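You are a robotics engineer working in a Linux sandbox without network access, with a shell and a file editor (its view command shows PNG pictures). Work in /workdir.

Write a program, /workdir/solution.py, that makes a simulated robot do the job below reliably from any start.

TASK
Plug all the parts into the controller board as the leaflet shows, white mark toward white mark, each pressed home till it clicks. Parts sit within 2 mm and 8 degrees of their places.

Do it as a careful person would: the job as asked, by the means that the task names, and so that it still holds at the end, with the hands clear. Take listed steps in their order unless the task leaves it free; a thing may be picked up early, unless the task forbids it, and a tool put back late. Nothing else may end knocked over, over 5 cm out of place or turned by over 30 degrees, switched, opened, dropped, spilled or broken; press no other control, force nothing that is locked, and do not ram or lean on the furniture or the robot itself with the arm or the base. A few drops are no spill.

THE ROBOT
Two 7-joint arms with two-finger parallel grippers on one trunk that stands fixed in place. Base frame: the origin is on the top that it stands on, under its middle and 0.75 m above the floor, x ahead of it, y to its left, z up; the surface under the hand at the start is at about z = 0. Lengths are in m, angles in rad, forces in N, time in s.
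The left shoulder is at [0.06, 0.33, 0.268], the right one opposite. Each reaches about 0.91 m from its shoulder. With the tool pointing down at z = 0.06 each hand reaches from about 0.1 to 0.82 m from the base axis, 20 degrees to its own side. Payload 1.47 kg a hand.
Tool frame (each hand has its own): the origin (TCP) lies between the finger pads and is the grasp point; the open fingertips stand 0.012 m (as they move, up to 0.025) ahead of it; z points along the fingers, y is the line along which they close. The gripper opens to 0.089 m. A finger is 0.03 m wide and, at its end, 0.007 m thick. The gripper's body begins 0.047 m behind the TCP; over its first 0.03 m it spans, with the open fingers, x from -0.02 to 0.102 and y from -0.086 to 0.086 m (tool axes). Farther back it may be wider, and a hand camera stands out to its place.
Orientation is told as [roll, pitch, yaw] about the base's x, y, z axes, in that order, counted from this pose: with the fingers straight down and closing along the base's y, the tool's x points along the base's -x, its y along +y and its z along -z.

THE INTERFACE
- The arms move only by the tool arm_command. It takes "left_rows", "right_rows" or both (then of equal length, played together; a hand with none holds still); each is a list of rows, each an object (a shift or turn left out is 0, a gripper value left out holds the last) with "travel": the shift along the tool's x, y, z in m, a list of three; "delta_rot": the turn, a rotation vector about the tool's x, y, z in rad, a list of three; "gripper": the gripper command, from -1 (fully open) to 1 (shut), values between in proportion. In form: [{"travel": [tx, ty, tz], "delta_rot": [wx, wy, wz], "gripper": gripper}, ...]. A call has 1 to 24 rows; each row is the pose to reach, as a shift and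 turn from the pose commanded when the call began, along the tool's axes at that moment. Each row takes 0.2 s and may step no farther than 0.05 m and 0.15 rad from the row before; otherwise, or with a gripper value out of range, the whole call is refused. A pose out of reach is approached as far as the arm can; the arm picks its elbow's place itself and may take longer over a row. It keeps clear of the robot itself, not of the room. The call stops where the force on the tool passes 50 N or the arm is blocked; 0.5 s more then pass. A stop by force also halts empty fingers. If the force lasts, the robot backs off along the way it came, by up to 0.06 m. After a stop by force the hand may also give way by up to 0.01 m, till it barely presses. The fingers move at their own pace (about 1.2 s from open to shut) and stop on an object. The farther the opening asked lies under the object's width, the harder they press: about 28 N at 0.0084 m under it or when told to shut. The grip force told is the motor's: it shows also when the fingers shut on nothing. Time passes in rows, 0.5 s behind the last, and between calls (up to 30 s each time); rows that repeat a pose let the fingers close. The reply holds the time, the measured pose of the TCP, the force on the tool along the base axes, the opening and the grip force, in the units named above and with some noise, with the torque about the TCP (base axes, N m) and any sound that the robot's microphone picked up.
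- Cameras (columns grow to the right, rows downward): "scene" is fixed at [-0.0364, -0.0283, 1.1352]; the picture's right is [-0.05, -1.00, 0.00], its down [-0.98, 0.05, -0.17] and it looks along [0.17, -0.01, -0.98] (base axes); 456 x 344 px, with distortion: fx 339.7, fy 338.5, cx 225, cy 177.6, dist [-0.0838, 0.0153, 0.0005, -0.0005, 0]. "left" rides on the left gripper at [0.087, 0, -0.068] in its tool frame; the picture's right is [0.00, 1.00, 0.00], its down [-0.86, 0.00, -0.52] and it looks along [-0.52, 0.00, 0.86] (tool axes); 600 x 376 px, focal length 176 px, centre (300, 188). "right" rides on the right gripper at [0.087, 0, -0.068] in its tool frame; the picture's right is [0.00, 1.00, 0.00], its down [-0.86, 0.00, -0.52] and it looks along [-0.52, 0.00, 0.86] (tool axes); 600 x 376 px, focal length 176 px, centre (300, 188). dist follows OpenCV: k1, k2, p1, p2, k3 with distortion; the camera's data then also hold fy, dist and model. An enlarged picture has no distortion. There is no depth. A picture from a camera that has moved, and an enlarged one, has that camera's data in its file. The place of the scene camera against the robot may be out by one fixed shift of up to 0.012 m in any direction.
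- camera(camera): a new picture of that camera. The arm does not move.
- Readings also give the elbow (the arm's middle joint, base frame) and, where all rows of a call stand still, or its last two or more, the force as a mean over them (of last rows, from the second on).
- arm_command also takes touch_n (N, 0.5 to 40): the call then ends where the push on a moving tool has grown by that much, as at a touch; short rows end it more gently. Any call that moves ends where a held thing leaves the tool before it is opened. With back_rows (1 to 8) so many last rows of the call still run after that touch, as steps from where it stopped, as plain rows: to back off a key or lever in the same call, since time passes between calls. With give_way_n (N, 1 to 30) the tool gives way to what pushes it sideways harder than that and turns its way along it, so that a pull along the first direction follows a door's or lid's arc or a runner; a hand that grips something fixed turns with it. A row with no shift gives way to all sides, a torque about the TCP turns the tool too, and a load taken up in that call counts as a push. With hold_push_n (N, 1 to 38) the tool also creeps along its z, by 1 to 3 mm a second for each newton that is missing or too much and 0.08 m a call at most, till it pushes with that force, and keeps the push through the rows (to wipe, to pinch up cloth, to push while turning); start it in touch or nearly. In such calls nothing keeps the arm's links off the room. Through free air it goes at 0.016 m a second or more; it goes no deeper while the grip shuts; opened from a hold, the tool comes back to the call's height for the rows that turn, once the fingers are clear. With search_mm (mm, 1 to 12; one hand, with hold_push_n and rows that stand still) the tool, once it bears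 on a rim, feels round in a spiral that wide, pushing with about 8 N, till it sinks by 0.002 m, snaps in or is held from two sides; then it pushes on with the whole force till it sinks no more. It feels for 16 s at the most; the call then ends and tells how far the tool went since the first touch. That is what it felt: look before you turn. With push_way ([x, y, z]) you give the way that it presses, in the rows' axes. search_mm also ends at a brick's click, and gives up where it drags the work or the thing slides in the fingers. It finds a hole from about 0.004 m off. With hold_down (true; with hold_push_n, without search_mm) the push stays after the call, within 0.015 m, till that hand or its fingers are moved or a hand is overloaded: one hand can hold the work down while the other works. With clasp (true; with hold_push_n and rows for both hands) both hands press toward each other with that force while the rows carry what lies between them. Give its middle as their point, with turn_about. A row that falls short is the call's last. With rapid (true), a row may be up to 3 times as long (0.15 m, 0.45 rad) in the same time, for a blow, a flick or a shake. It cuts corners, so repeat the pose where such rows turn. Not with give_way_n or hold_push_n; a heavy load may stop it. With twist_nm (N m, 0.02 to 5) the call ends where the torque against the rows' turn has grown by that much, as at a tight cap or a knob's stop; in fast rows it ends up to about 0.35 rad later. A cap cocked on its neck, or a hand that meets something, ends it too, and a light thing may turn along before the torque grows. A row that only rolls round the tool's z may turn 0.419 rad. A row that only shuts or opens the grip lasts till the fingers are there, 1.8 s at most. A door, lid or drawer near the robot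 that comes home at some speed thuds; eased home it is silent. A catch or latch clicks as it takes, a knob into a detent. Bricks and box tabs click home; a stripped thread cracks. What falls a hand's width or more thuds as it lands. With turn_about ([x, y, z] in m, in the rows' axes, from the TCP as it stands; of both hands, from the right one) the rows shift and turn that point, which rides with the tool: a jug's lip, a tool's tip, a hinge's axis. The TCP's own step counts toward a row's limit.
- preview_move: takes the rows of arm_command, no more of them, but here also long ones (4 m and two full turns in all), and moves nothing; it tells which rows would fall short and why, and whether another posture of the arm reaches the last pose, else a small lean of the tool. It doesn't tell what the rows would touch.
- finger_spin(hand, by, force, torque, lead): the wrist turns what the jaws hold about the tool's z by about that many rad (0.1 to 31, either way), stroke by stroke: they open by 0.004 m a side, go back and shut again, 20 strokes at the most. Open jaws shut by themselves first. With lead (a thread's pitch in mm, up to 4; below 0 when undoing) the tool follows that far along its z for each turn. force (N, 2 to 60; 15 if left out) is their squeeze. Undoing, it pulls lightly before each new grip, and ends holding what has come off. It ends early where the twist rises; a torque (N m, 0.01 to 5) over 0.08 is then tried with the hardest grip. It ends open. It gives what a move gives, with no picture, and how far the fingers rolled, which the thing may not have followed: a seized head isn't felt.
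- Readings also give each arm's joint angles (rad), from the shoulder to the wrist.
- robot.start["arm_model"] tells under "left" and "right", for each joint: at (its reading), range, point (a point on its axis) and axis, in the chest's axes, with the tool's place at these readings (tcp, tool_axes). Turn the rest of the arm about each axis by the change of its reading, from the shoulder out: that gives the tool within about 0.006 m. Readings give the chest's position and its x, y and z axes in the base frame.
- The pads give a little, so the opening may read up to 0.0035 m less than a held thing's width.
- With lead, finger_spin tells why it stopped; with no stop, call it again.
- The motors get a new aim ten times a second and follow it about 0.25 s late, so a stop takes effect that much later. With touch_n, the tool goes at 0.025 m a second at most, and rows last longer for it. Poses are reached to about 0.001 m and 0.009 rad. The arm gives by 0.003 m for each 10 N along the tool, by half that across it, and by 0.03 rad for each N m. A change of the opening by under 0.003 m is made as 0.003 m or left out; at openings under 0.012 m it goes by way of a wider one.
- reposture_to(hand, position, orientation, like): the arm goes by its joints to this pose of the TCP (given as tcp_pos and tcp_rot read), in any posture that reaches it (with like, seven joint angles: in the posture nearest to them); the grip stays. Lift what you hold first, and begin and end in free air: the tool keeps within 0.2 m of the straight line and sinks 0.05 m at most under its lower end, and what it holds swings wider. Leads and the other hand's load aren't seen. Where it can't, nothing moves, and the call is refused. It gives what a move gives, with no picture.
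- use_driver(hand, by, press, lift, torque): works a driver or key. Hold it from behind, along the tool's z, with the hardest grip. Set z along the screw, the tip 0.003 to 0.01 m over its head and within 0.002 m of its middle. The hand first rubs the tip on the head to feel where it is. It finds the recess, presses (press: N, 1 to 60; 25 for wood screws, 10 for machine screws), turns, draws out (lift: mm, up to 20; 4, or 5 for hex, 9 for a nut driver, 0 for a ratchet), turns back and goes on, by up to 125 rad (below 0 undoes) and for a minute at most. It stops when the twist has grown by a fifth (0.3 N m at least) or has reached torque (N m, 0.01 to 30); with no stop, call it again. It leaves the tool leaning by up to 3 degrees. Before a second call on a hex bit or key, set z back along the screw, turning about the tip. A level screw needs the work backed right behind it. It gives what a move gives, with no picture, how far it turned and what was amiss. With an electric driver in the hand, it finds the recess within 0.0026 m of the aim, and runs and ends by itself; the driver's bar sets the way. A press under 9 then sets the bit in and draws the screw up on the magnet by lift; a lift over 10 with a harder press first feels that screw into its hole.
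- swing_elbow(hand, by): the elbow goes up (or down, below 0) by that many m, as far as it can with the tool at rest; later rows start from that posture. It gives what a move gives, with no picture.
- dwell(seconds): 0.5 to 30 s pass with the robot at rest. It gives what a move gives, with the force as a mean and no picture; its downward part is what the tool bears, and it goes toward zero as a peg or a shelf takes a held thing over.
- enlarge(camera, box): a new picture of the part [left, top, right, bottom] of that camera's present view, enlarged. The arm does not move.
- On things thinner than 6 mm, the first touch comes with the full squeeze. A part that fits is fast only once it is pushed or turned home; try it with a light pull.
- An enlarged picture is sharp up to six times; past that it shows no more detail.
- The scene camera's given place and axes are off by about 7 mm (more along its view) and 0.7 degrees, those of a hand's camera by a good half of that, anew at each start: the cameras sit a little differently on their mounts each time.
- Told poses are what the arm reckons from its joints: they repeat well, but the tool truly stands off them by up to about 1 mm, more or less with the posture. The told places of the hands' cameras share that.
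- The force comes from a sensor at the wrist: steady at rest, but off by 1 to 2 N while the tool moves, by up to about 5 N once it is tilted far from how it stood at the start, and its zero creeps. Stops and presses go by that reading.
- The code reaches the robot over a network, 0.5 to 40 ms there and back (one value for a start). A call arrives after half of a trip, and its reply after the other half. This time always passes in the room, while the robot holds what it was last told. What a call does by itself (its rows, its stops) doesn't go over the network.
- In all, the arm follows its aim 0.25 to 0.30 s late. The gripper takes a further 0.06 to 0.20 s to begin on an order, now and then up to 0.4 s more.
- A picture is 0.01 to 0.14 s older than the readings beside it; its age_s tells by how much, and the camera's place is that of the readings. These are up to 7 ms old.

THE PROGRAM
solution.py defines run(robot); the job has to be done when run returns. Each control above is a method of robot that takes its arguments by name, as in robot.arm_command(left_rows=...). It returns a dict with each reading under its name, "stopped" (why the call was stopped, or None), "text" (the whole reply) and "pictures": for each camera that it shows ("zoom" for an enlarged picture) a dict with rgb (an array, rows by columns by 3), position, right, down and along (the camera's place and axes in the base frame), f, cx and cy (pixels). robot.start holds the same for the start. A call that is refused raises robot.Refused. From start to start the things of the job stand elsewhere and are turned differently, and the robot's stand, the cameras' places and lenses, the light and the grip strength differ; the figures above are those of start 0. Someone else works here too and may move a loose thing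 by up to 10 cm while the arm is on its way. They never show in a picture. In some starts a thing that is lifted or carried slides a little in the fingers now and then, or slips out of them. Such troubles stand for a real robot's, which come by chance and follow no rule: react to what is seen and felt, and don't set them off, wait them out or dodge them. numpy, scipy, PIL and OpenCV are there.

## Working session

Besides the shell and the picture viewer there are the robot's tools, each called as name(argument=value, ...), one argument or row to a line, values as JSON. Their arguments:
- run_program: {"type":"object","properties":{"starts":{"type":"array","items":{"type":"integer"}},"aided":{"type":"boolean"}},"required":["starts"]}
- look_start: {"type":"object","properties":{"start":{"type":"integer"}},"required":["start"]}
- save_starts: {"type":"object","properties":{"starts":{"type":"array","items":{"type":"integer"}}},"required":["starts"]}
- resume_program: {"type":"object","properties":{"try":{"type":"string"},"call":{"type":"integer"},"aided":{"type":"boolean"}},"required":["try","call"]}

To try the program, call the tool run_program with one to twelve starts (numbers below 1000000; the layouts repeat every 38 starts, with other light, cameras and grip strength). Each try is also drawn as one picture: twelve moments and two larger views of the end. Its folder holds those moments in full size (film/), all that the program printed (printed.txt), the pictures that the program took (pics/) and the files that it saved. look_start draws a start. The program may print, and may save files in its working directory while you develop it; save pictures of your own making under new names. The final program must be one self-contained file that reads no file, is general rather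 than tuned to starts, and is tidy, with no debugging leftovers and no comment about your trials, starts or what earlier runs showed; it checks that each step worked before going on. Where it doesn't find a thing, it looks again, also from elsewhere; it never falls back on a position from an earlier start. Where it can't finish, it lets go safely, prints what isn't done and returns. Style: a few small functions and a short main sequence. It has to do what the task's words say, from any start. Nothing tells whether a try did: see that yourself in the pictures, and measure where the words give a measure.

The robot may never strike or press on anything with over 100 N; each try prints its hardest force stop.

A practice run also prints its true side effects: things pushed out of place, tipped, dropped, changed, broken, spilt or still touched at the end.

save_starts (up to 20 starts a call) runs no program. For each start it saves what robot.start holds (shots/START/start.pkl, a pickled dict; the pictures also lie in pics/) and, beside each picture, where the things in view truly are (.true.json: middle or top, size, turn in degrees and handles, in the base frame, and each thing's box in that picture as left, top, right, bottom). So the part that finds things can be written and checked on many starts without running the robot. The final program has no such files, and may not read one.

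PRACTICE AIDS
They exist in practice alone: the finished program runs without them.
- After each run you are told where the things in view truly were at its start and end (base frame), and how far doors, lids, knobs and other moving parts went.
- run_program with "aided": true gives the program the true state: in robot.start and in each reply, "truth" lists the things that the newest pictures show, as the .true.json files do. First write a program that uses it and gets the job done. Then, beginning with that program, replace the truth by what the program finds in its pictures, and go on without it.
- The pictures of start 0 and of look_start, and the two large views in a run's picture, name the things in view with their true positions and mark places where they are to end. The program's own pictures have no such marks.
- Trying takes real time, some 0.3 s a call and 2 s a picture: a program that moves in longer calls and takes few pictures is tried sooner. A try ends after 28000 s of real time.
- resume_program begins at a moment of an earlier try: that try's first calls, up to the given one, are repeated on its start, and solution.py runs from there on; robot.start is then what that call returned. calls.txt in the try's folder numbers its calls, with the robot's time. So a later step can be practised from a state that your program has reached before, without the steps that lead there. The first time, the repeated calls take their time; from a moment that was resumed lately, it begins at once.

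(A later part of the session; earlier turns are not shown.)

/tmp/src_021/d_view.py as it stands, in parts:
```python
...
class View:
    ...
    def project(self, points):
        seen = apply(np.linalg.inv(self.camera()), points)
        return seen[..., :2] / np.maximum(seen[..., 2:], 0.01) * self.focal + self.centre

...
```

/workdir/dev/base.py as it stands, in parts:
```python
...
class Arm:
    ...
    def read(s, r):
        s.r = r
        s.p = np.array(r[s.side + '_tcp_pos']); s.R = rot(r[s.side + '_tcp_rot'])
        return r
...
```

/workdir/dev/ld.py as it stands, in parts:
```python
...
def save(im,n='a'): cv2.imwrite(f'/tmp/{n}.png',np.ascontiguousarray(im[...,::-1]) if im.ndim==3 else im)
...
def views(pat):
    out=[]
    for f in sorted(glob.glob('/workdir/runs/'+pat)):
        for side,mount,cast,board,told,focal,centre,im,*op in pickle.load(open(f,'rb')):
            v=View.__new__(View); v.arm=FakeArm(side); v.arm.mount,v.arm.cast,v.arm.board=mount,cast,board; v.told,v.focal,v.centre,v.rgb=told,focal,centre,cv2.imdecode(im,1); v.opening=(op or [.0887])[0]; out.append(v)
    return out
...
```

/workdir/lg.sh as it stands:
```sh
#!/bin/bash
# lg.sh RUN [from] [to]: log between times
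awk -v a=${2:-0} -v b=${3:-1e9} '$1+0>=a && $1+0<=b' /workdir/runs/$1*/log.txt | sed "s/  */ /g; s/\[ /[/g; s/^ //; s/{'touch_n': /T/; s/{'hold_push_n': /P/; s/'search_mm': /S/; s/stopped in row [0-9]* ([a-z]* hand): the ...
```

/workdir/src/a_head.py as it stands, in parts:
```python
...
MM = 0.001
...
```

run_program(
  starts=[6,8,9,13,15,18,24,26],
  aided=true,
)

```text
start 6: the program ran to its end; ended at 1806 s after 964 calls; force stops 0; side effects: none; picture: runs/026_start6/film.png
truly, at the start (base frame, m): plug-in relay middle [0.393, 0.43, 0.016], turned -177.0 degrees; plug-in relay middle [0.35, 0.436, 0.016], turned 82.0 degrees; plug-in relay middle [0.434, -0.155, 0.016], turned -57.0 degrees; smoothing capacitor middle [0.271, -0.012, 0.016], turned 132.0 degrees; smoothing capacitor middle [0.327, -0.098, 0.016], turned 174.0 degrees; two-way terminal plug middle [0.37, 0.482, 0.013], turned 80.0 degrees; three-way terminal plug middle [0.143, 0.612, 0.008], turned -109.0 degrees; four-way terminal plug middle [0.451, -0.074, 0.013], turned -84.0 degrees; yellow plug-in fuse middle [0.33, 0.005, 0.021], turned -90.0 degrees; red plug-in fuse middle [0.112, -0.091, 0.005], turned 102.0 degrees; motor driver module middle [0.23, 0.614, 0.013], turned 35.0 degrees; motor driver module middle [0.265, 0.617, 0.013], turned 169.0 degrees; processor module middle [0.142, 0.025, 0.008], turned 24.0 degrees; plug-in buzzer middle [0.327, -0.048, 0.015], turned -69.0 degrees; display module middle [0.223, 0.462, 0.014], turned 7.0 degrees; orange pointer knob middle [0.121, -0.158, 0.009], turned -41.0 degrees
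truly, at the end (base frame, m): plug-in relay middle [0.356, 0.23, 0.038], turned -90.0 degrees; plug-in relay middle [0.356, 0.28, 0.038], turned -90.0 degrees; plug-in relay middle [0.356, 0.33, 0.038], turned -90.0 degrees; smoothing capacitor middle [0.358, 0.165, 0.038], turned -90.0 degrees; smoothing capacitor middle [0.358, 0.11, 0.038], turned -87.0 degrees; two-way terminal plug middle [0.412, 0.33, 0.033], turned -90.0 degrees; three-way terminal plug middle [0.412, 0.28, 0.033], turned -90.0 degrees; four-way terminal plug middle [0.412, 0.225, 0.033], turned -90.0 degrees; yellow plug-in fuse middle [0.412, 0.162, 0.036], turned -90.0 degrees; red plug-in fuse middle [0.412, 0.108, 0.036], turned 90.0 degrees; motor driver module middle [0.303, 0.33, 0.032], turned -90.0 degrees; motor driver module middle [0.303, 0.28, 0.032], turned -90.0 degrees; processor module middle [0.303, 0.198, 0.029], turned -90.0 degrees; plug-in buzzer middle [0.303, 0.11, 0.03], turned -136.0 degrees; display module middle [0.252, 0.3, 0.03], turned -90.0 degrees; orange pointer knob middle [0.254, 0.195, 0.035], turned -90.0 degrees
the relay was not gripped
a part has slipped out of the fingers

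start 8: the program ran to its end; ended at 2636 s after 1288 calls; force stops 0; side effects: none; picture: runs/026_start8/film.png
truly, at the start (base frame, m): plug-in relay middle [0.392, 0.415, 0.016], turned 103.0 degrees; plug-in relay middle [0.29, 0.446, 0.016], turned -94.0 degrees; plug-in relay middle [0.486, -0.119, 0.011], turned 94.0 degrees; smoothing capacitor middle [0.295, 0.031, 0.016], turned -131.0 degrees; smoothing capacitor middle [0.327, -0.082, 0.016], turned 34.0 degrees; two-way terminal plug middle [0.377, 0.504, 0.013], turned -7.0 degrees; three-way terminal plug middle [0.244, 0.558, 0.013], turned -137.0 degrees; four-way terminal plug middle [0.421, -0.049, 0.013], turned 86.0 degrees; yellow plug-in fuse middle [0.412, 0.007, 0.01], turned 30.0 degrees; red plug-in fuse middle [0.138, -0.175, 0.005], turned -53.0 degrees; motor driver module middle [0.296, 0.607, 0.013], turned 99.0 degrees; motor driver module middle [0.257, 0.603, 0.013], turned -66.0 degrees; processor module middle [0.156, 0.157, 0.008], turned -45.0 degrees; plug-in buzzer middle [0.372, -0.111, 0.015], turned -91.0 degrees; display module middle [0.098, 0.456, 0.009], turned -62.0 degrees; orange pointer knob middle [0.245, -0.102, 0.014], turned 62.0 degrees
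truly, at the end (base frame, m): plug-in relay middle [0.356, 0.28, 0.038], turned -90.0 degrees; plug-in relay middle [0.356, 0.33, 0.038], turned -89.0 degrees; plug-in relay middle [0.356, 0.23, 0.038], turned -90.0 degrees; smoothing capacitor middle [0.358, 0.165, 0.038], turned -90.0 degrees; smoothing capacitor middle [0.358, 0.11, 0.038], turned -89.0 degrees; two-way terminal plug middle [0.412, 0.33, 0.033], turned -90.0 degrees; three-way terminal plug middle [0.412, 0.28, 0.033], turned -90.0 degrees; four-way terminal plug middle [0.412, 0.225, 0.033], turned -90.0 degrees; yellow plug-in fuse middle [0.412, 0.162, 0.036], turned 90.0 degrees; red plug-in fuse middle [0.412, 0.108, 0.036], turned 90.0 degrees; motor driver module middle [0.303, 0.33, 0.032], turned -90.0 degrees; motor driver module middle [0.303, 0.28, 0.032], turned -90.0 degrees; processor module middle [0.303, 0.198, 0.029], turned -90.0 degrees; plug-in buzzer middle [0.303, 0.11, 0.03], turned -65.0 degrees; display module middle [0.252, 0.3, 0.03], turned -90.0 degrees; orange pointer knob middle [0.254, 0.125, 0.035], turned -88.0 degrees
a part has slipped out of the fingers
a part has slipped out of the fingers
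a part has slipped out of the fingers
a part has slipped out of the fingers
the capacitor did not click
a part has slipped out of the fingers
a part has slipped out of the fingers

start 9: the program ran to its end; ended at 3361 s after 1781 calls; force stops 0; side effects: none; picture: runs/026_start9/film.png
truly, at the start (base frame, m): plug-in relay middle [0.373, 0.323, 0.016], turned 12.0 degrees; plug-in relay middle [0.33, 0.335, 0.022], turned -90.0 degrees; plug-in relay middle [0.409, -0.218, 0.016], turned -116.0 degrees; smoothing capacitor middle [0.413, -0.07, 0.016], turned 127.0 degrees; smoothing capacitor middle [0.273, -0.222, 0.016], turned 174.0 degrees; two-way terminal plug middle [0.452, 0.445, 0.013], turned -104.0 degrees; three-way terminal plug middle [0.36, 0.523, 0.013], turned -5.0 degrees; four-way terminal plug middle [0.485, -0.216, 0.008], turned 88.0 degrees; yellow plug-in fuse middle [0.296, -0.1, 0.01], turned 108.0 degrees; red plug-in fuse middle [0.144, -0.2, 0.005], turned 146.0 degrees; motor driver module middle [0.341, 0.592, 0.008], turned 27.0 degrees; motor driver module middle [0.248, 0.476, 0.013], turned -114.0 degrees; processor module middle [0.115, -0.014, 0.008], turned 66.0 degrees; plug-in buzzer middle [0.294, -0.171, 0.015], turned -124.0 degrees; orange pointer knob middle [0.411, 0.391, 0.014], turned 180.0 degrees; controller leaflet middle [0.612, -0.126, 0.133], turned -91.0 degrees
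truly, at the end (base frame, m): plug-in relay middle [0.356, 0.18, 0.038], turned -90.0 degrees; plug-in relay middle [0.356, 0.23, 0.038], turned -90.0 degrees; plug-in relay middle [0.356, 0.13, 0.038], turned -90.0 degrees; smoothing capacitor middle [0.358, 0.065, 0.038], turned -94.0 degrees; smoothing capacitor middle [0.359, 0.01, 0.038], turned -90.0 degrees; two-way terminal plug middle [0.412, 0.23, 0.033], turned -90.0 degrees; three-way terminal plug middle [0.412, 0.18, 0.033], turned -90.0 degrees; four-way terminal plug middle [0.412, 0.125, 0.033], turned -90.0 degrees; yellow plug-in fuse middle [0.412, 0.062, 0.036], turned 90.0 degrees; red plug-in fuse middle [0.413, 0.008, 0.036], turned 90.0 degrees; motor driver module middle [0.303, 0.23, 0.032], turned -90.0 degrees; motor driver module middle [0.303, 0.18, 0.032], turned -90.0 degrees; processor module middle [0.303, 0.098, 0.029], turned -90.0 degrees; plug-in buzzer middle [0.304, 0.01, 0.03], turned 137.0 degrees; display module middle [0.127, 0.228, 0.009], turned 110.0 degrees; orange pointer knob middle [0.265, -0.117, 0.014], turned -66.0 degrees
a part has slipped out of the fingers
something is in the way
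the motor driver was not gripped
the motor driver is not where it seemed to be
a part has slipped out of the fingers
the knob did not go in
the knob did not go in
the knob did not go in
the knob did not go in
the knob did not go in
the knob did not go in

start 13: the program ran to its end; ended at 1696 s after 938 calls; force stops 0; side effects: none; picture: runs/026_start13/film.png
truly, at the start (base frame, m): plug-in relay middle [0.448, 0.454, 0.016], turned 99.0 degrees; plug-in relay middle [0.362, 0.443, 0.016], turned -96.0 degrees; plug-in relay middle [0.396, -0.149, 0.016], turned -90.0 degrees; smoothing capacitor middle [0.415, 0.005, 0.023], turned -90.0 degrees; smoothing capacitor middle [0.137, -0.238, 0.011], turned 80.0 degrees; two-way terminal plug middle [0.371, 0.557, 0.013], turned 28.0 degrees; three-way terminal plug middle [0.285, 0.529, 0.013], turned 128.0 degrees; four-way terminal plug middle [0.441, -0.061, 0.013], turned 48.0 degrees; yellow plug-in fuse middle [0.33, 0.005, 0.021], turned -90.0 degrees; red plug-in fuse middle [0.134, -0.062, 0.005], turned -163.0 degrees; motor driver module middle [0.293, 0.658, 0.008], turned -6.0 degrees; motor driver module middle [0.222, 0.571, 0.013], turned 21.0 degrees; processor module middle [0.245, 0.005, 0.013], turned -90.0 degrees; plug-in buzzer middle [0.387, -0.055, 0.015], turned 25.0 degrees; display module middle [0.241, 0.424, 0.014], turned -180.0 degrees; orange pointer knob middle [0.23, -0.07, 0.014], turned -118.0 degrees
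truly, at the end (base frame, m): plug-in relay middle [0.356, 0.23, 0.038], turned -90.0 degrees; plug-in relay middle [0.356, 0.28, 0.038], turned -90.0 degrees; plug-in relay middle [0.356, 0.33, 0.038], turned -90.0 degrees; smoothing capacitor middle [0.358, 0.165, 0.038], turned -89.0 degrees; smoothing capacitor middle [0.358, 0.11, 0.038], turned -89.0 degrees; two-way terminal plug middle [0.412, 0.33, 0.033], turned -90.0 degrees; three-way terminal plug middle [0.412, 0.28, 0.033], turned -90.0 degrees; four-way terminal plug middle [0.412, 0.225, 0.033], turned -90.0 degrees; yellow plug-in fuse middle [0.412, 0.162, 0.036], turned -90.0 degrees; red plug-in fuse middle [0.412, 0.108, 0.036], turned 90.0 degrees; motor driver module middle [0.303, 0.28, 0.032], turned -90.0 degrees; motor driver module middle [0.303, 0.33, 0.032], turned -90.0 degrees; processor module middle [0.303, 0.198, 0.029], turned -90.0 degrees; plug-in buzzer middle [0.303, 0.11, 0.03], turned 17.0 degrees; display module middle [0.252, 0.3, 0.03], turned -90.0 degrees; orange pointer knob middle [0.254, 0.125, 0.035], turned -89.0 degrees

start 15: the program ran to its end; ended at 1880 s after 973 calls; force stops 0; side effects: none; picture: runs/026_start15/film.png
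truly, at the start (base frame, m): plug-in relay middle [0.392, 0.215, 0.016], turned 145.0 degrees; plug-in relay middle [0.278, 0.22, 0.016], turned -10.0 degrees; plug-in relay middle [0.385, -0.322, 0.016], turned 158.0 degrees; smoothing capacitor middle [0.4, -0.215, 0.016], turned -36.0 degrees; smoothing capacitor middle [0.33, -0.345, 0.023], turned -90.0 degrees; two-way terminal plug middle [0.488, 0.433, 0.008], turned 138.0 degrees; three-way terminal plug middle [0.351, 0.375, 0.013], turned 151.0 degrees; four-way terminal plug middle [0.486, -0.308, 0.008], turned -178.0 degrees; yellow plug-in fuse middle [0.486, 0.018, 0.005], turned 170.0 degrees; red plug-in fuse middle [0.217, -0.38, 0.011], turned -152.0 degrees; motor driver module middle [0.207, 0.323, 0.013], turned -174.0 degrees; motor driver module middle [0.291, 0.423, 0.013], turned -179.0 degrees; processor module middle [0.178, -0.148, 0.008], turned 90.0 degrees; plug-in buzzer middle [0.3, -0.275, 0.015], turned 6.0 degrees; display module middle [0.1, 0.161, 0.009], turned -22.0 degrees; orange pointer knob middle [0.247, -0.298, 0.014], turned 134.0 degrees
truly, at the end (base frame, m): plug-in relay middle [0.356, 0.13, 0.038], turned -90.0 degrees; plug-in relay middle [0.356, 0.08, 0.038], turned -90.0 degrees; plug-in relay middle [0.356, 0.03, 0.038], turned -90.0 degrees; smoothing capacitor middle [0.358, -0.09, 0.038], turned -91.0 degrees; smoothing capacitor middle [0.358, -0.035, 0.038], turned -90.0 degrees; two-way terminal plug middle [0.412, 0.13, 0.033], turned -90.0 degrees; three-way terminal plug middle [0.412, 0.08, 0.033], turned -90.0 degrees; four-way terminal plug middle [0.412, 0.025, 0.033], turned -90.0 degrees; yellow plug-in fuse middle [0.412, -0.038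, 0.037], turned 90.0 degrees; red plug-in fuse middle [0.412, -0.092, 0.036], turned 91.0 degrees; motor driver module middle [0.303, 0.13, 0.032], turned -90.0 degrees; motor driver module middle [0.303, 0.08, 0.032], turned -91.0 degrees; processor module middle [0.303, -0.002, 0.029], turned -90.0 degrees; plug-in buzzer middle [0.303, -0.09, 0.03], turned 27.0 degrees; display module middle [0.252, 0.1, 0.03], turned -90.0 degrees; orange pointer knob middle [0.254, -0.075, 0.035], turned -90.0 degrees

start 18: the program ran to its end; ended at 3580 s after 1953 calls; force stops 0; side effects: none; picture: runs/026_start18/film.png
truly, at the start (base frame, m): plug-in relay middle [0.435, 0.353, 0.016], turned -134.0 degrees; plug-in relay middle [0.375, 0.326, 0.016], turned 34.0 degrees; plug-in relay middle [0.349, -0.243, 0.016], turned -92.0 degrees; smoothing capacitor middle [0.492, 0.071, 0.011], turned -1.0 degrees; smoothing capacitor middle [0.282, -0.332, 0.011], turned -21.0 degrees; two-way terminal plug middle [0.429, 0.444, 0.013], turned 35.0 degrees; three-way terminal plug middle [0.251, 0.577, 0.008], turned -122.0 degrees; four-way terminal plug middle [0.345, -0.203, 0.013], turned 147.0 degrees; yellow plug-in fuse middle [0.33, -0.095, 0.021], turned -90.0 degrees; red plug-in fuse middle [0.174, -0.278, 0.009], turned -30.0 degrees; motor driver module middle [0.31, 0.404, 0.013], turned -169.0 degrees; motor driver module middle [0.244, 0.46, 0.013], turned -92.0 degrees; processor module middle [0.102, -0.009, 0.008], turned 10.0 degrees; plug-in buzzer middle [0.366, -0.118, 0.015], turned -119.0 degrees; display module middle [0.253, 0.342, 0.014], turned -169.0 degrees; orange pointer knob middle [0.245, -0.17, 0.014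], turned -90.0 degrees
truly, at the end (base frame, m): plug-in relay middle [0.356, 0.18, 0.038], turned -90.0 degrees; plug-in relay middle [0.356, 0.13, 0.038], turned -90.0 degrees; plug-in relay middle [0.356, 0.23, 0.038], turned -90.0 degrees; smoothing capacitor middle [0.358, 0.01, 0.038], turned -89.0 degrees; smoothing capacitor middle [0.358, 0.065, 0.038], turned -91.0 degrees; two-way terminal plug middle [0.412, 0.23, 0.033], turned -90.0 degrees; three-way terminal plug middle [0.412, 0.18, 0.033], turned -90.0 degrees; four-way terminal plug middle [0.412, 0.125, 0.033], turned -91.0 degrees; yellow plug-in fuse middle [0.412, 0.062, 0.036], turned -90.0 degrees; red plug-in fuse middle [0.412, 0.008, 0.036], turned 90.0 degrees; motor driver module middle [0.303, 0.18, 0.032], turned -89.0 degrees; motor driver module middle [0.303, 0.23, 0.032], turned -90.0 degrees; processor module middle [0.303, 0.098, 0.029], turned -90.0 degrees; plug-in buzzer middle [0.303, 0.01, 0.03], turned -120.0 degrees; orange pointer knob middle [0.254, 0.095, 0.035], turned -90.0 degrees; orange pointer knob middle [0.254, 0.025, 0.035], turned -90.0 degrees
a part has slipped out of the fingers
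no display is in sight and in reach
no display is in sight and in reach
no display is in sight and in reach
no display is in sight and in reach
no display is in sight and in reach

start 24: the program ran to its end; ended at 1807 s after 969 calls; force stops 1, the hardest at 50 N; side effects: none; picture: runs/026_start24/film.png
truly, at the start (base frame, m): plug-in relay middle [0.387, 0.015, 0.016], turned -67.0 degrees; plug-in relay middle [0.489, -0.182, 0.011], turned 90.0 degrees; plug-in relay middle [0.495, -0.442, 0.011], turned -164.0 degrees; smoothing capacitor middle [0.415, -0.373, 0.016], turned -49.0 degrees; smoothing capacitor middle [0.155, -0.639, 0.011], turned 175.0 degrees; two-way terminal plug middle [0.332, 0.073, 0.013], turned -47.0 degrees; three-way terminal plug middle [0.296, 0.183, 0.013], turned 159.0 degrees; four-way terminal plug middle [0.379, -0.434, 0.013], turned 51.0 degrees; yellow plug-in fuse middle [0.491, -0.259, 0.005], turned 128.0 degrees; red plug-in fuse middle [0.098, -0.55, 0.005], turned 66.0 degrees; motor driver module middle [0.334, 0.296, 0.008], turned 39.0 degrees; motor driver module middle [0.178, 0.109, 0.008], turned 84.0 degrees; processor module middle [0.219, -0.4, 0.013], turned 94.0 degrees; plug-in buzzer middle [0.293, -0.466, 0.015], turned -7.0 degrees; orange pointer knob middle [0.233, -0.458, 0.014], turned -68.0 degrees; orange pointer knob middle [0.381, 0.092, 0.014], turned -64.0 degrees
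truly, at the end (base frame, m): plug-in relay middle [0.356, -0.07, 0.038], turned -90.0 degrees; plug-in relay middle [0.356, -0.12, 0.038], turned -90.0 degrees; plug-in relay middle [0.356, -0.17, 0.038], turned -90.0 degrees; smoothing capacitor middle [0.358, -0.235, 0.038], turned -90.0 degrees; smoothing capacitor middle [0.358, -0.29, 0.038], turned -87.0 degrees; two-way terminal plug middle [0.412, -0.07, 0.033], turned -90.0 degrees; three-way terminal plug middle [0.412, -0.12, 0.033], turned -90.0 degrees; four-way terminal plug middle [0.412, -0.175, 0.033], turned -90.0 degrees; yellow plug-in fuse middle [0.412, -0.238, 0.036], turned 90.0 degrees; red plug-in fuse middle [0.412, -0.292, 0.036], turned 90.0 degrees; motor driver module middle [0.303, -0.07, 0.032], turned -90.0 degrees; motor driver module middle [0.303, -0.12, 0.032], turned -90.0 degrees; processor module middle [0.303, -0.202, 0.029], turned -90.0 degrees; plug-in buzzer middle [0.303, -0.29, 0.03], turned 16.0 degrees; display module middle [0.252, -0.1, 0.03], turned -90.0 degrees; orange pointer knob middle [0.254, -0.205, 0.035], turned -90.0 degrees

start 26: the program ran to its end; ended at 1585 s after 847 calls; force stops 0; side effects: none; picture: runs/026_start26/film.png
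truly, at the start (base frame, m): plug-in relay middle [0.415, 0.235, 0.022], turned -90.0 degrees; plug-in relay middle [0.32, 0.209, 0.016], turned -124.0 degrees; plug-in relay middle [0.488, -0.382, 0.011], turned 178.0 degrees; smoothing capacitor middle [0.383, -0.166, 0.016], turned 177.0 degrees; smoothing capacitor middle [0.33, -0.345, 0.023], turned -90.0 degrees; two-way terminal plug middle [0.431, 0.271, 0.013], turned -123.0 degrees; three-way terminal plug middle [0.236, 0.421, 0.013], turned -69.0 degrees; four-way terminal plug middle [0.406, -0.226, 0.013], turned 121.0 degrees; yellow plug-in fuse middle [0.49, -0.066, 0.005], turned -84.0 degrees; red plug-in fuse middle [0.216, -0.348, 0.01], turned 114.0 degrees; motor driver module middle [0.357, 0.452, 0.008], turned 5.0 degrees; motor driver module middle [0.33, 0.316, 0.013], turned -88.0 degrees; processor module middle [0.126, -0.158, 0.008], turned -91.0 degrees; plug-in buzzer middle [0.305, -0.247, 0.015], turned 89.0 degrees; display module middle [0.245, 0.235, 0.014], turned -90.0 degrees; orange pointer knob middle [0.245, -0.27, 0.014], turned -90.0 degrees
truly, at the end (base frame, m): plug-in relay middle [0.356, 0.13, 0.038], turned -90.0 degrees; plug-in relay middle [0.356, 0.08, 0.038], turned -90.0 degrees; plug-in relay middle [0.356, 0.03, 0.038], turned -90.0 degrees; smoothing capacitor middle [0.358, -0.09, 0.038], turned -88.0 degrees; smoothing capacitor middle [0.358, -0.035, 0.038], turned -89.0 degrees; two-way terminal plug middle [0.412, 0.13, 0.033], turned -90.0 degrees; three-way terminal plug middle [0.412, 0.08, 0.033], turned -90.0 degrees; four-way terminal plug middle [0.412, 0.025, 0.033], turned -90.0 degrees; yellow plug-in fuse middle [0.412, -0.038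, 0.036], turned 90.0 degrees; red plug-in fuse middle [0.412, -0.092, 0.036], turned 90.0 degrees; motor driver module middle [0.303, 0.08, 0.032], turned -90.0 degrees; motor driver module middle [0.303, 0.13, 0.032], turned -90.0 degrees; processor module middle [0.303, -0.002, 0.029], turned -90.0 degrees; plug-in buzzer middle [0.303, -0.09, 0.03], turned -34.0 degrees; display module middle [0.252, 0.1, 0.03], turned -90.0 degrees; orange pointer knob middle [0.254, -0.005, 0.035], turned -89.0 degrees
```

```bash
cd /workdir && W=190 ./lg.sh 026_start9 | grep -v REFUSED | grep -E "SEEK|FOUND|FILLED|!! (adv|sur|sea)|PUTBACK" | cut -c1-170 | tail -42
```

```text
320.6 FILLED 3-way plug True
462.6 FILLED 4-way plug True
518.5 FILLED yellow fuse True
586.2 FILLED red fuse True
627.5 FILLED relay True
652.2 PUTBACK
653.6 !! advance Trouble a part has slipped out of the fingers
668.7 SEEK search 2s 11 board [330.1 121. 17. ] missing []
668.7 FOUND relay [366.8 -158.6 16. ] tilt 90 dir 148 up y m 279 TRUE plug-in rela err [-0.2 1.4 -0. ] yaw -20.0 tilt 90
806.9 FILLED relay True
865.0 PUTBACK
876.4 !! advance Lost something is in the way
914.4 SEEK survey 19s 10 board [329.8 121.2 17. ] missing []
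995.9 FILLED relay True
1122.7 FILLED capacitor True
1223.5 FILLED capacitor True
1248.2 !! advance Trouble the motor driver was not gripped
1255.1 !! advance Trouble the motor driver is not where it seemed to be
1290.0 SEEK survey 13s 7 board [330. 121. 17.] missing []
1511.7 FILLED motor driver True
1592.8 FILLED motor driver True
1661.5 FILLED buzzer True
1726.3 FILLED processor True
1792.4 FILLED knob True
1812.2 PUTBACK
1813.6 !! advance Trouble a part has slipped out of the fingers
1835.4 SEEK search 1s 2 board [329.7 121.4 17. ] missing []
1835.4 FOUND knob [199.6 -17.9 16.2] tilt 25 dir 40 up z m 32 TRUE orange point err [-0.4 1.1 -0.8] yaw -119.0 tilt 152
2075.4 PUTBACK
2081.4 !! advance Trouble the knob did not go in
2095.9 SEEK search 1s 2 board [329.8 121.2 17. ] missing []
2095.9 FOUND knob [350.6 -100.3 15.3] tilt 90 dir 147 up x m 2 TRUE orange point err [-1.4 1.7 -0.7] yaw -123.0 tilt 90
2485.0 PUTBACK
2494.6 !! advance Trouble the knob did not go in
2711.4 PUTBACK
2723.2 !! advance Trouble the knob did not go in
2931.4 PUTBACK
2943.0 !! advance Trouble the knob did not go in
3146.9 PUTBACK
3159.7 !! advance Trouble the knob did not go in
3352.4 PUTBACK
3361.3 !! advance Trouble the knob did not go in
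```

```bash
cd /workdir && W=190 ./lg.sh 026_start18 | grep -v REFUSED | grep -E "SEEK|FOUND|FILLED|!! (adv|sur|sea)|PUTBACK" | cut -c1-170 | sed -n 14,34p; ls runs/026_start18/film
```

```text
1025.8 FILLED relay True
1256.2 FILLED capacitor True
1291.7 !! advance Barred ([254.7 -103.9 36.3] tilt 30 yaw 59)
1341.0 !! advance Barred ([293.2 -179.8 35.4] tilt 45 yaw -0)
1512.4 FILLED capacitor True
1597.3 FILLED motor driver True
1661.3 !! advance Barred ([320.9 355.5 33.1] tilt -56 yaw -139)
1779.3 FILLED motor driver True
1840.0 FILLED buzzer True
1923.8 FILLED processor True
1962.0 FILLED knob True
2003.1 FILLED knob True
2050.2 PUTBACK
2052.1 !! advance Trouble a part has slipped out of the fingers
2075.0 SEEK search 13s 0 board [332. 121. 17.] missing ['display']
2097.5 SEEK search 12s 0 board [331.6 120.5 17. ] missing ['display']
2119.4 SEEK search 2s 0 board [331.6 120.5 17. ] missing ['display']
2135.3 SEEK search 3s 0 board [331.6 120.5 17. ] missing ['display']
2152.1 SEEK search 4s 0 board [331.6 120.5 17. ] missing ['display']
2169.4 SEEK search 2s 0 board [331.6 120.5 17. ] missing ['display']
2181.9 SEEK search 2s 0 board [331.6 120.5 17. ] missing ['display']
00_0s.png
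01_50s.png
02_192s.png
03_310s.png
04_494s.png
05_939s.png
06_1164s.png
07_1616s.png
08_1986s.png
09_2460s.png
10_3381s.png
11_3580s.png
```

```bash
cd /workdir && W=200 ./lg.sh 026_start18 2004 2076 | grep -v REFUSED | cut -c1-190; echo; W=200 ./lg.sh 026_start9 1835 2500 | grep -E "INSPECT|PLAN|TAKE|INSERT|!!" | cut -c1-190
```

```text
2006.5 #1028 rep l [446.6 334. 260.8] F [-0.1 -0.1 -1.7] w 30.3 [0.1 -0.1 -0. 2.1 -0.2 1.4 1. ] 
2009.2 #1029 rep l [259.1 640.9 385.7] F [0.8 -1.2 -0.7] w 30.3 [-0.8 -0.2 -0.1 1.8 -0.1 1.8 2.8] 
2010.8 #1030 l [259.3 641.2 386.5] F [0.7 -1.1 -0.4] w 88.8 
2013.8 #1031 rep r [402.9 -266.3 375. ] F [0.6 0.3 -0.6] w 88.8 [0.1 -0.2 0.1 1.8 0. 1.8 1.1] 
2017.2 #1032 rep r [254.1 341.1 114.8] F [0.6 0.7 0. ] w 88.8 [1. 0.7 0.3 1.5 -0.1 0.7 -0.5] 
2018.2 INSPECT v65 0.6s True display [253.1 342.7 13.8] tilt 0 dir -80 up z m 1011 q [2.5] TRUE display modu err [0.1 0.7 -0.2] yaw -169.0 tilt 0
2018.2 PLAN 0.2s display right c 1.5 w 57.5 ([253.3 341.5 34. ] tilt -20 yaw -80) -> SEAT ([253.6 200.2 50. ] tilt -20 yaw 0)
2018.2 TAKE display
2021.1 #1036 r [253. 341.1 114.1] F [1.1 0.4 -0.2] w 66.9 
2024.9 #1037 r [253.3 342. 32.8] F [0.8 0.5 0.1] w 66.9 T7} 
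2026.8 #1038 r [253.6 342.3 33.2] F [0.7 0.5 -0.3] w 57.9 
2027.9 #1039 r [253. 340.8 113.1] F [0.8 0.8 -0.5] w 57.9 
2031.0 #1040 rep r [253. 199.9 128.6] F [1.1 0.4 -0.5] w 57.9 [0.8 0.6 0.4 1.6 0.1 1.2 -2.1] 
2032.0 SIGHT v66 (4, array([-0.1, -0.1, 0. ])) TRUE display modu err [-0.3 0. -0.1] yaw -89.0 tilt 0
2032.0 HOME [252.8 200.2 49.2]
2035.4 #1044 r [252.3 200.4 57.5] F [0.8 0.4 -0.6] w 57.9 T5} 
2037.2 #1046 r [253.3 200.3 57.3] F [0.4 0.6 -0.7] w 57.9 T5} 
2039.0 #1048 r [253.5 200.4 56.1] F [0.9 0.7 -0.6] w 57.9 T5} 
2040.5 #1049 r [252.4 199.8 52. ] F [1.2 0.3 0.3] w 57.9 T4} TOUCH 
2043.1 #1050 r [252.1 199.8 51.7] F [0.5 1.1 5.8] w 57.9 P7} 
2045.7 #1051 r [251.8 200.4 51.1] F [1.1 3.4 12.7] w 57.9 P14} 
2048.2 #1052 r [251.5 200.1 49.3] F [1.3 2.7 26.5] w 59.7 P27} 
2050.2 #1053 r [252. 198.3 51.2] F [0.5 -0.3 1.1] w 58.5 P11} stopped in row 8 (right hand): the held thing left the tool stopped in row 8 (right hand): the held thing left the tool
2050.2 !! insert Trouble a part has slipped out of the fingers
2050.2 PUTBACK
2051.3 #1054 r [252.3 198.5 130.1] F [1.2 0.6 -0.5] w 58.5 
2052.1 #1055 r [252. 198.3 129.8] F [1. 0.4 -0.5] w 58.5 
2052.1 !! advance Trouble a part has slipped out of the fingers
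2056.0 #1056 rep r [405.6 -293.2 375.1] F [0.9 0.6 -0.5] w 58.5 [0.2 -0.2 -0.1 1.8 -0. 1.8 0.4] 
2059.4 #1057 rep r [258.8 -640.7 385.8] F [0.9 0.7 -0.7] w 58.5 [-0.8 -0.2 -0.2 1.8 -0.1 1.8 2.8] 
2060.8 #1058 r [258.9 -640.6 385.7] F [0.6 0.7 -0.2] w 88.8 heard: thud, thud, thud, thud
2067.7 #1059 rep l [271.5 68.2 295.6] F [0.5 -0.7 -1.1] w 88.8 [0.7 -0.4 0.1 2.2 0.2 1.5 -2.4] 
2068.7 SIGHT v67 (8, array([0.2, -0. , 0. ])) 
2070.3 #1062 rep l [296.1 199.1 289.7] F [0.5 -1. -1. ] w 88.8 [0.4 -0.5 -0. 2.3 0.1 1.6 -2.8] 
2071.3 SIGHT v68 (11, array([0.4, 0. , 0. ])) 
2074.0 #1065 rep l [271.8 328.5 295.5] F [0.8 -0.4 -1. ] w 88.8 [1.6 -1.4 -0.7 2.4 -0.6 2.1 -2. ] 
2075.0 SIGHT v69 (11, array([0.9, 0.4, 0. ])) 
2075.0 SEEK search 13s 0 board [332. 121. 17.] missing ['display']

1835.4 PLAN 2.6s knob right c 11.9 w 20.7 ([199.9 -13.7 41.2] tilt -23 yaw -21) -> spot ([378.8 -149.4 37.5] tilt -1 yaw -83)
1843.2 INSPECT v69 0.3s True knob [199.4 -18.3 17.5] tilt 27 dir 42 up z m 45 q [1.8] TRUE orange point err [-0.6 0.7 0.5] yaw -119.0 tilt 152
1849.4 INSPECT v70 0.5s True knob [199.8 -18.6 17.2] tilt 28 dir 47 up z m 45 q [1.6 1.8] TRUE orange point err [-0.2 0.4 0.2] yaw -119.0 tilt 152
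1849.4 PLAN 2.3s knob right c 12.1 w 20.7 ([201.1 -20.6 42.8] tilt 27 yaw -168) -> spot ([369.7 -162.6 38.1] tilt 1 yaw -166)
1855.6 INSPECT v71 0.8s True knob [199.6 -18.4 17. ] tilt 28 dir 48 up z m 33 q [1.5 1.5 1.8] TRUE orange point err [-0.4 0.6 -0. ] yaw -119.0 tilt 152
1855.6 PLAN 2.2s knob right c 10.5 w 20.7 ([201. -21. 42.5] tilt 27 yaw -167) -> spot ([369.8 -157.2 38.1] tilt 1 yaw 164)
1855.6 TAKE knob
1874.4 PLAN 0.8s knob right c 4.8 w 20.7 ([391.6 -163.2 36.7] tilt -0 yaw -16) -> SEAT ([264.6 20.2 57.7] tilt -0 yaw -30)
1882.5 INSPECT v72 0.2s True knob [378. -158.4 14.4] tilt 0 dir -10 up z m 0 q [1.7] TRUE orange point err [-1. 0.6 0.4] yaw -153.0 tilt 180
1888.3 INSPECT v73 0.4s True knob [379.3 -158.3 14.4] tilt 0 dir -154 up z m 0 q [1.8 1.4] TRUE orange point err [0.3 0.7 0.4] yaw -153.0 tilt 180
1892.6 INSPECT v74 0.6s True knob [378.3 -159. 14.4] tilt 0 dir 129 up z m 0 q [1.8 1.5 1.5] TRUE orange point err [-0.7 -0. 0.4] yaw -153.0 tilt 180
1892.6 PLAN 0.8s knob right c 4.8 w 20.7 ([376.4 -147.2 36.7] tilt -0 yaw 99) -> SEAT ([264.6 20.2 57.7] tilt -0 yaw -30)
1897.2 INSPECT v75 0.7s True knob [378.4 -158.8 14.4] tilt 0 dir 134 up z m 0 q [1.8 1.8 1.6 1.6] TRUE orange point err [-0.6 0.2 0.4] yaw -153.0 tilt 180
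1897.2 PLAN 0.8s knob right c 3.3 w 20.7 ([375.5 -147.1 36.7] tilt -0 yaw 104) -> SEAT ([264.6 20.2 57.7] tilt -0 yaw -30)
1897.2 TAKE knob
2075.4 INSERT False silent [5.4 -1.8 19.5]
2081.4 !! advance Trouble the knob did not go in
2095.9 PLAN 19.0s knob right c 22.5 w 18.0 ([352.6 -98. 43.7] tilt -0 yaw -123) -> spot ([382.9 -159. 43.7] tilt 0 yaw -153)
2120.3 INSPECT v80 0.2s True knob [351. -100.2 15.3] tilt 90 dir 142 up x m 27 q [1.5] TRUE orange point err [-1. 1.8 -0.7] yaw -123.0 tilt 90
2126.2 INSPECT v81 0.4s True knob [350.9 -99.7 14.4] tilt 0 dir 148 up z m 3 q [1.3 1.3] TRUE orange point err [-1.1 2.3 -1.6] yaw -123.0 tilt 90
2133.8 INSPECT v82 0.5s True knob [350.2 -100.1 15.3] tilt 90 dir 148 up x m 8 q [1.8 1.2 1.2] TRUE orange point err [-1.8 1.9 -0.7] yaw -123.0 tilt 90
2133.8 PLAN 18.4s knob right c 22.3 w 18.0 ([349. -102.8 43.7] tilt -0 yaw -122) -> spot ([390.3 -143. 43.7] tilt 0 yaw -92)
2156.5 INSPECT v83 0.9s True knob [350.7 -100.1 15.1] tilt 87 dir 147 up x m 19 q [1.5 1.7 1.4 1.4] TRUE orange point err [-1.3 1.9 -0.9] yaw -123.0 tilt 90
2156.5 PLAN 18.3s knob right c 21.0 w 18.0 ([349.8 -105.2 44.1] tilt -4 yaw -123) -> spot ([377.8 -161.6 44.7] tilt -0 yaw -153)
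2156.5 TAKE knob
2191.1 PLAN 18.6s knob right c 18.0 w 20.7 ([374.3 -148.9 35.2] tilt 15 yaw -63) -> spot ([275.6 -120.8 34.5] tilt -59 yaw -3)
2214.9 INSPECT v84 0.2s True knob [378.6 -159.8 15.3] tilt 90 dir 118 up x m 7 q [1.8] TRUE orange point err [-0.4 2.2 -0.7] yaw -153.0 tilt 90
2220.2 INSPECT v85 0.4s True knob [378.9 -160.5 15.3] tilt 90 dir 117 up x m 1 q [1.7 1.6] TRUE orange point err [-0.1 1.5 -0.7] yaw -153.0 tilt 90
2224.4 INSPECT v86 0.5s True knob [378. -161.2 15.3] tilt 90 dir 113 up x m 7 q [1.4 1.5 1.4] TRUE orange point err [-1. 0.8 -0.7] yaw -153.0 tilt 90
2224.4 PLAN 18.8s knob right c 18.2 w 20.7 ([373. -149.8 35.2] tilt 15 yaw -67) -> spot ([275.5 -121.8 34.5] tilt -59 yaw -7)
2250.4 INSPECT v87 0.7s True knob [378.3 -159.9 15.3] tilt 90 dir 118 up x m 6 q [1.7 1.2 1.6 1.7] TRUE orange point err [-0.7 2.1 -0.7] yaw -153.0 tilt 90
2250.4 PLAN 18.9s knob right c 16.4 w 20.7 ([372.4 -148.9 35.2] tilt 15 yaw -62) -> spot ([275.6 -120.5 34.5] tilt -59 yaw -2)
2250.4 TAKE knob
2286.9 PLAN 0.8s knob right c 4.9 w 20.7 ([262.7 -125.3 34.2] tilt 0 yaw -62) -> SEAT ([257.3 20.8 55.2] tilt -0 yaw -60)
2293.1 INSPECT v88 0.3s True knob [264.6 -120.2 14.4] tilt 0 dir -54 up z m 0 q [1.8] TRUE orange point err [-0.4 0.8 0.4] yaw -70.0 tilt 180
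2299.0 INSPECT v89 0.4s True knob [265.1 -120.9 14.4] tilt 0 dir 143 up z m 0 q [1.8 1.6] TRUE orange point err [0.1 0.1 0.4] yaw -70.0 tilt 180
2306.1 INSPECT v90 0.5s True knob [264. -120.6 14.4] tilt 0 dir 81 up z m 0 q [1.8 1.6 1.6] TRUE orange point err [-1. 0.4 0.4] yaw -70.0 tilt 180
2306.1 PLAN 0.8s knob right c 4.2 w 20.7 ([269.6 -118.5 34.2] tilt -0 yaw 21) -> SEAT ([257.3 20.8 55.2] tilt -0 yaw -60)
2310.6 INSPECT v91 0.7s True knob [264.8 -120.7 14.4] tilt 0 dir 73 up z m 0 q [1.8 1.7 1.7 1.7] TRUE orange point err [-0.2 0.3 0.4] yaw -70.0 tilt 180
2310.6 PLAN 0.8s knob right c 2.5 w 20.7 ([270.6 -119.3 34.2] tilt -0 yaw 13) -> SEAT ([257.3 20.8 55.2] tilt -0 yaw -60)
2310.6 TAKE knob
2485.0 INSERT False silent [4.5 -1.3 19.4]
2494.6 !! advance Trouble the knob did not go in
2494.6 PLAN 0.8s knob left c 5.4 w 20.7 ([263.4 -114.8 36.7] tilt -0 yaw 103) -> SEAT ([259.6 28.8 57.7] tilt -0 yaw 30)
```

View /workdir/runs/026_start18/film.png

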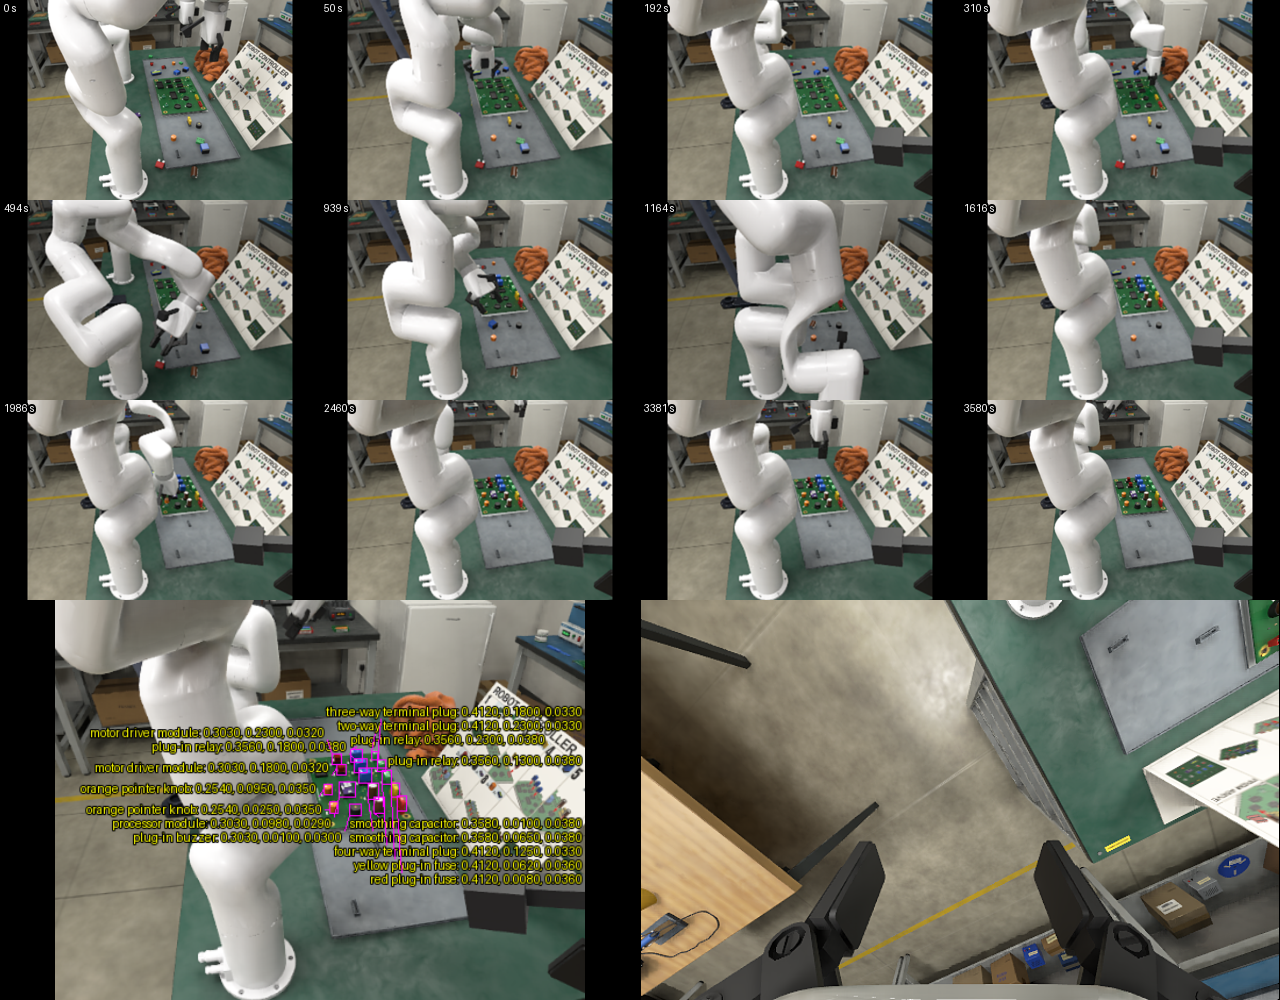

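```bash
cd /workdir && grep -h -A2 "left the tool" runs/02[1-6]*/log.txt | grep -E "left the tool" | grep -o " w [0-9.]*" | tr '\n' ' '; echo; cat > /tmp/a.py <<'E'
exec(open('dev/ld.py').read())
tiles=[]
for n,m in ((69,(200,-19,17)),(70,(200,-19,17)),(72,(379,-159,14)),(73,(379,-159,14)),(74,(379,-159,14)),(88,(265,-121,14)),(80,(352,-102,16)),(81,(352,-102,16)),(82,(352,-102,16)),(84,(379,-162,16)),(85,(379,-162,16)),(86,(379,-162,16))):
    v=views(f'026_start9/v{n:03}_part.pkl')[0]; c=v.project(np.array(m)*MM).astype(int); im=v.rgb[max(c[1]-45,0):c[1]+45,c[0]-45:c[0]+45]; tiles.append(cv2.resize(im,(200,200),interpolation=cv2.INTER_CUBIC))
save(np.vstack([np.hstack(tiles[:6]),np.hstack(tiles[6:])]))
E
timeout 100 python /tmp/a.py
```

```text
 w 0.0  w 0.0  w 0.0  w 0.0  w 0.0  w 0.0  w 0.0  w 0.0  w 0.0  w 0.0  w 0.0  w 0.0  w 0.0  w 0.0  w 0.0  w 0.0  w 0.0  w 0.0  w 0.0  w 0.0  w 0.0  w 0.0  w 0.0  w 0.0  w 0.0  w 0.0  w 0.0  w 0.0  w 0.0  w 17.3  w 58.5  w 0.0  w 0.0  w 0.0  w 0.0  w 0.0  w 0.0  w 58.5  w 0.0  w 0.0  w 0.0 
```

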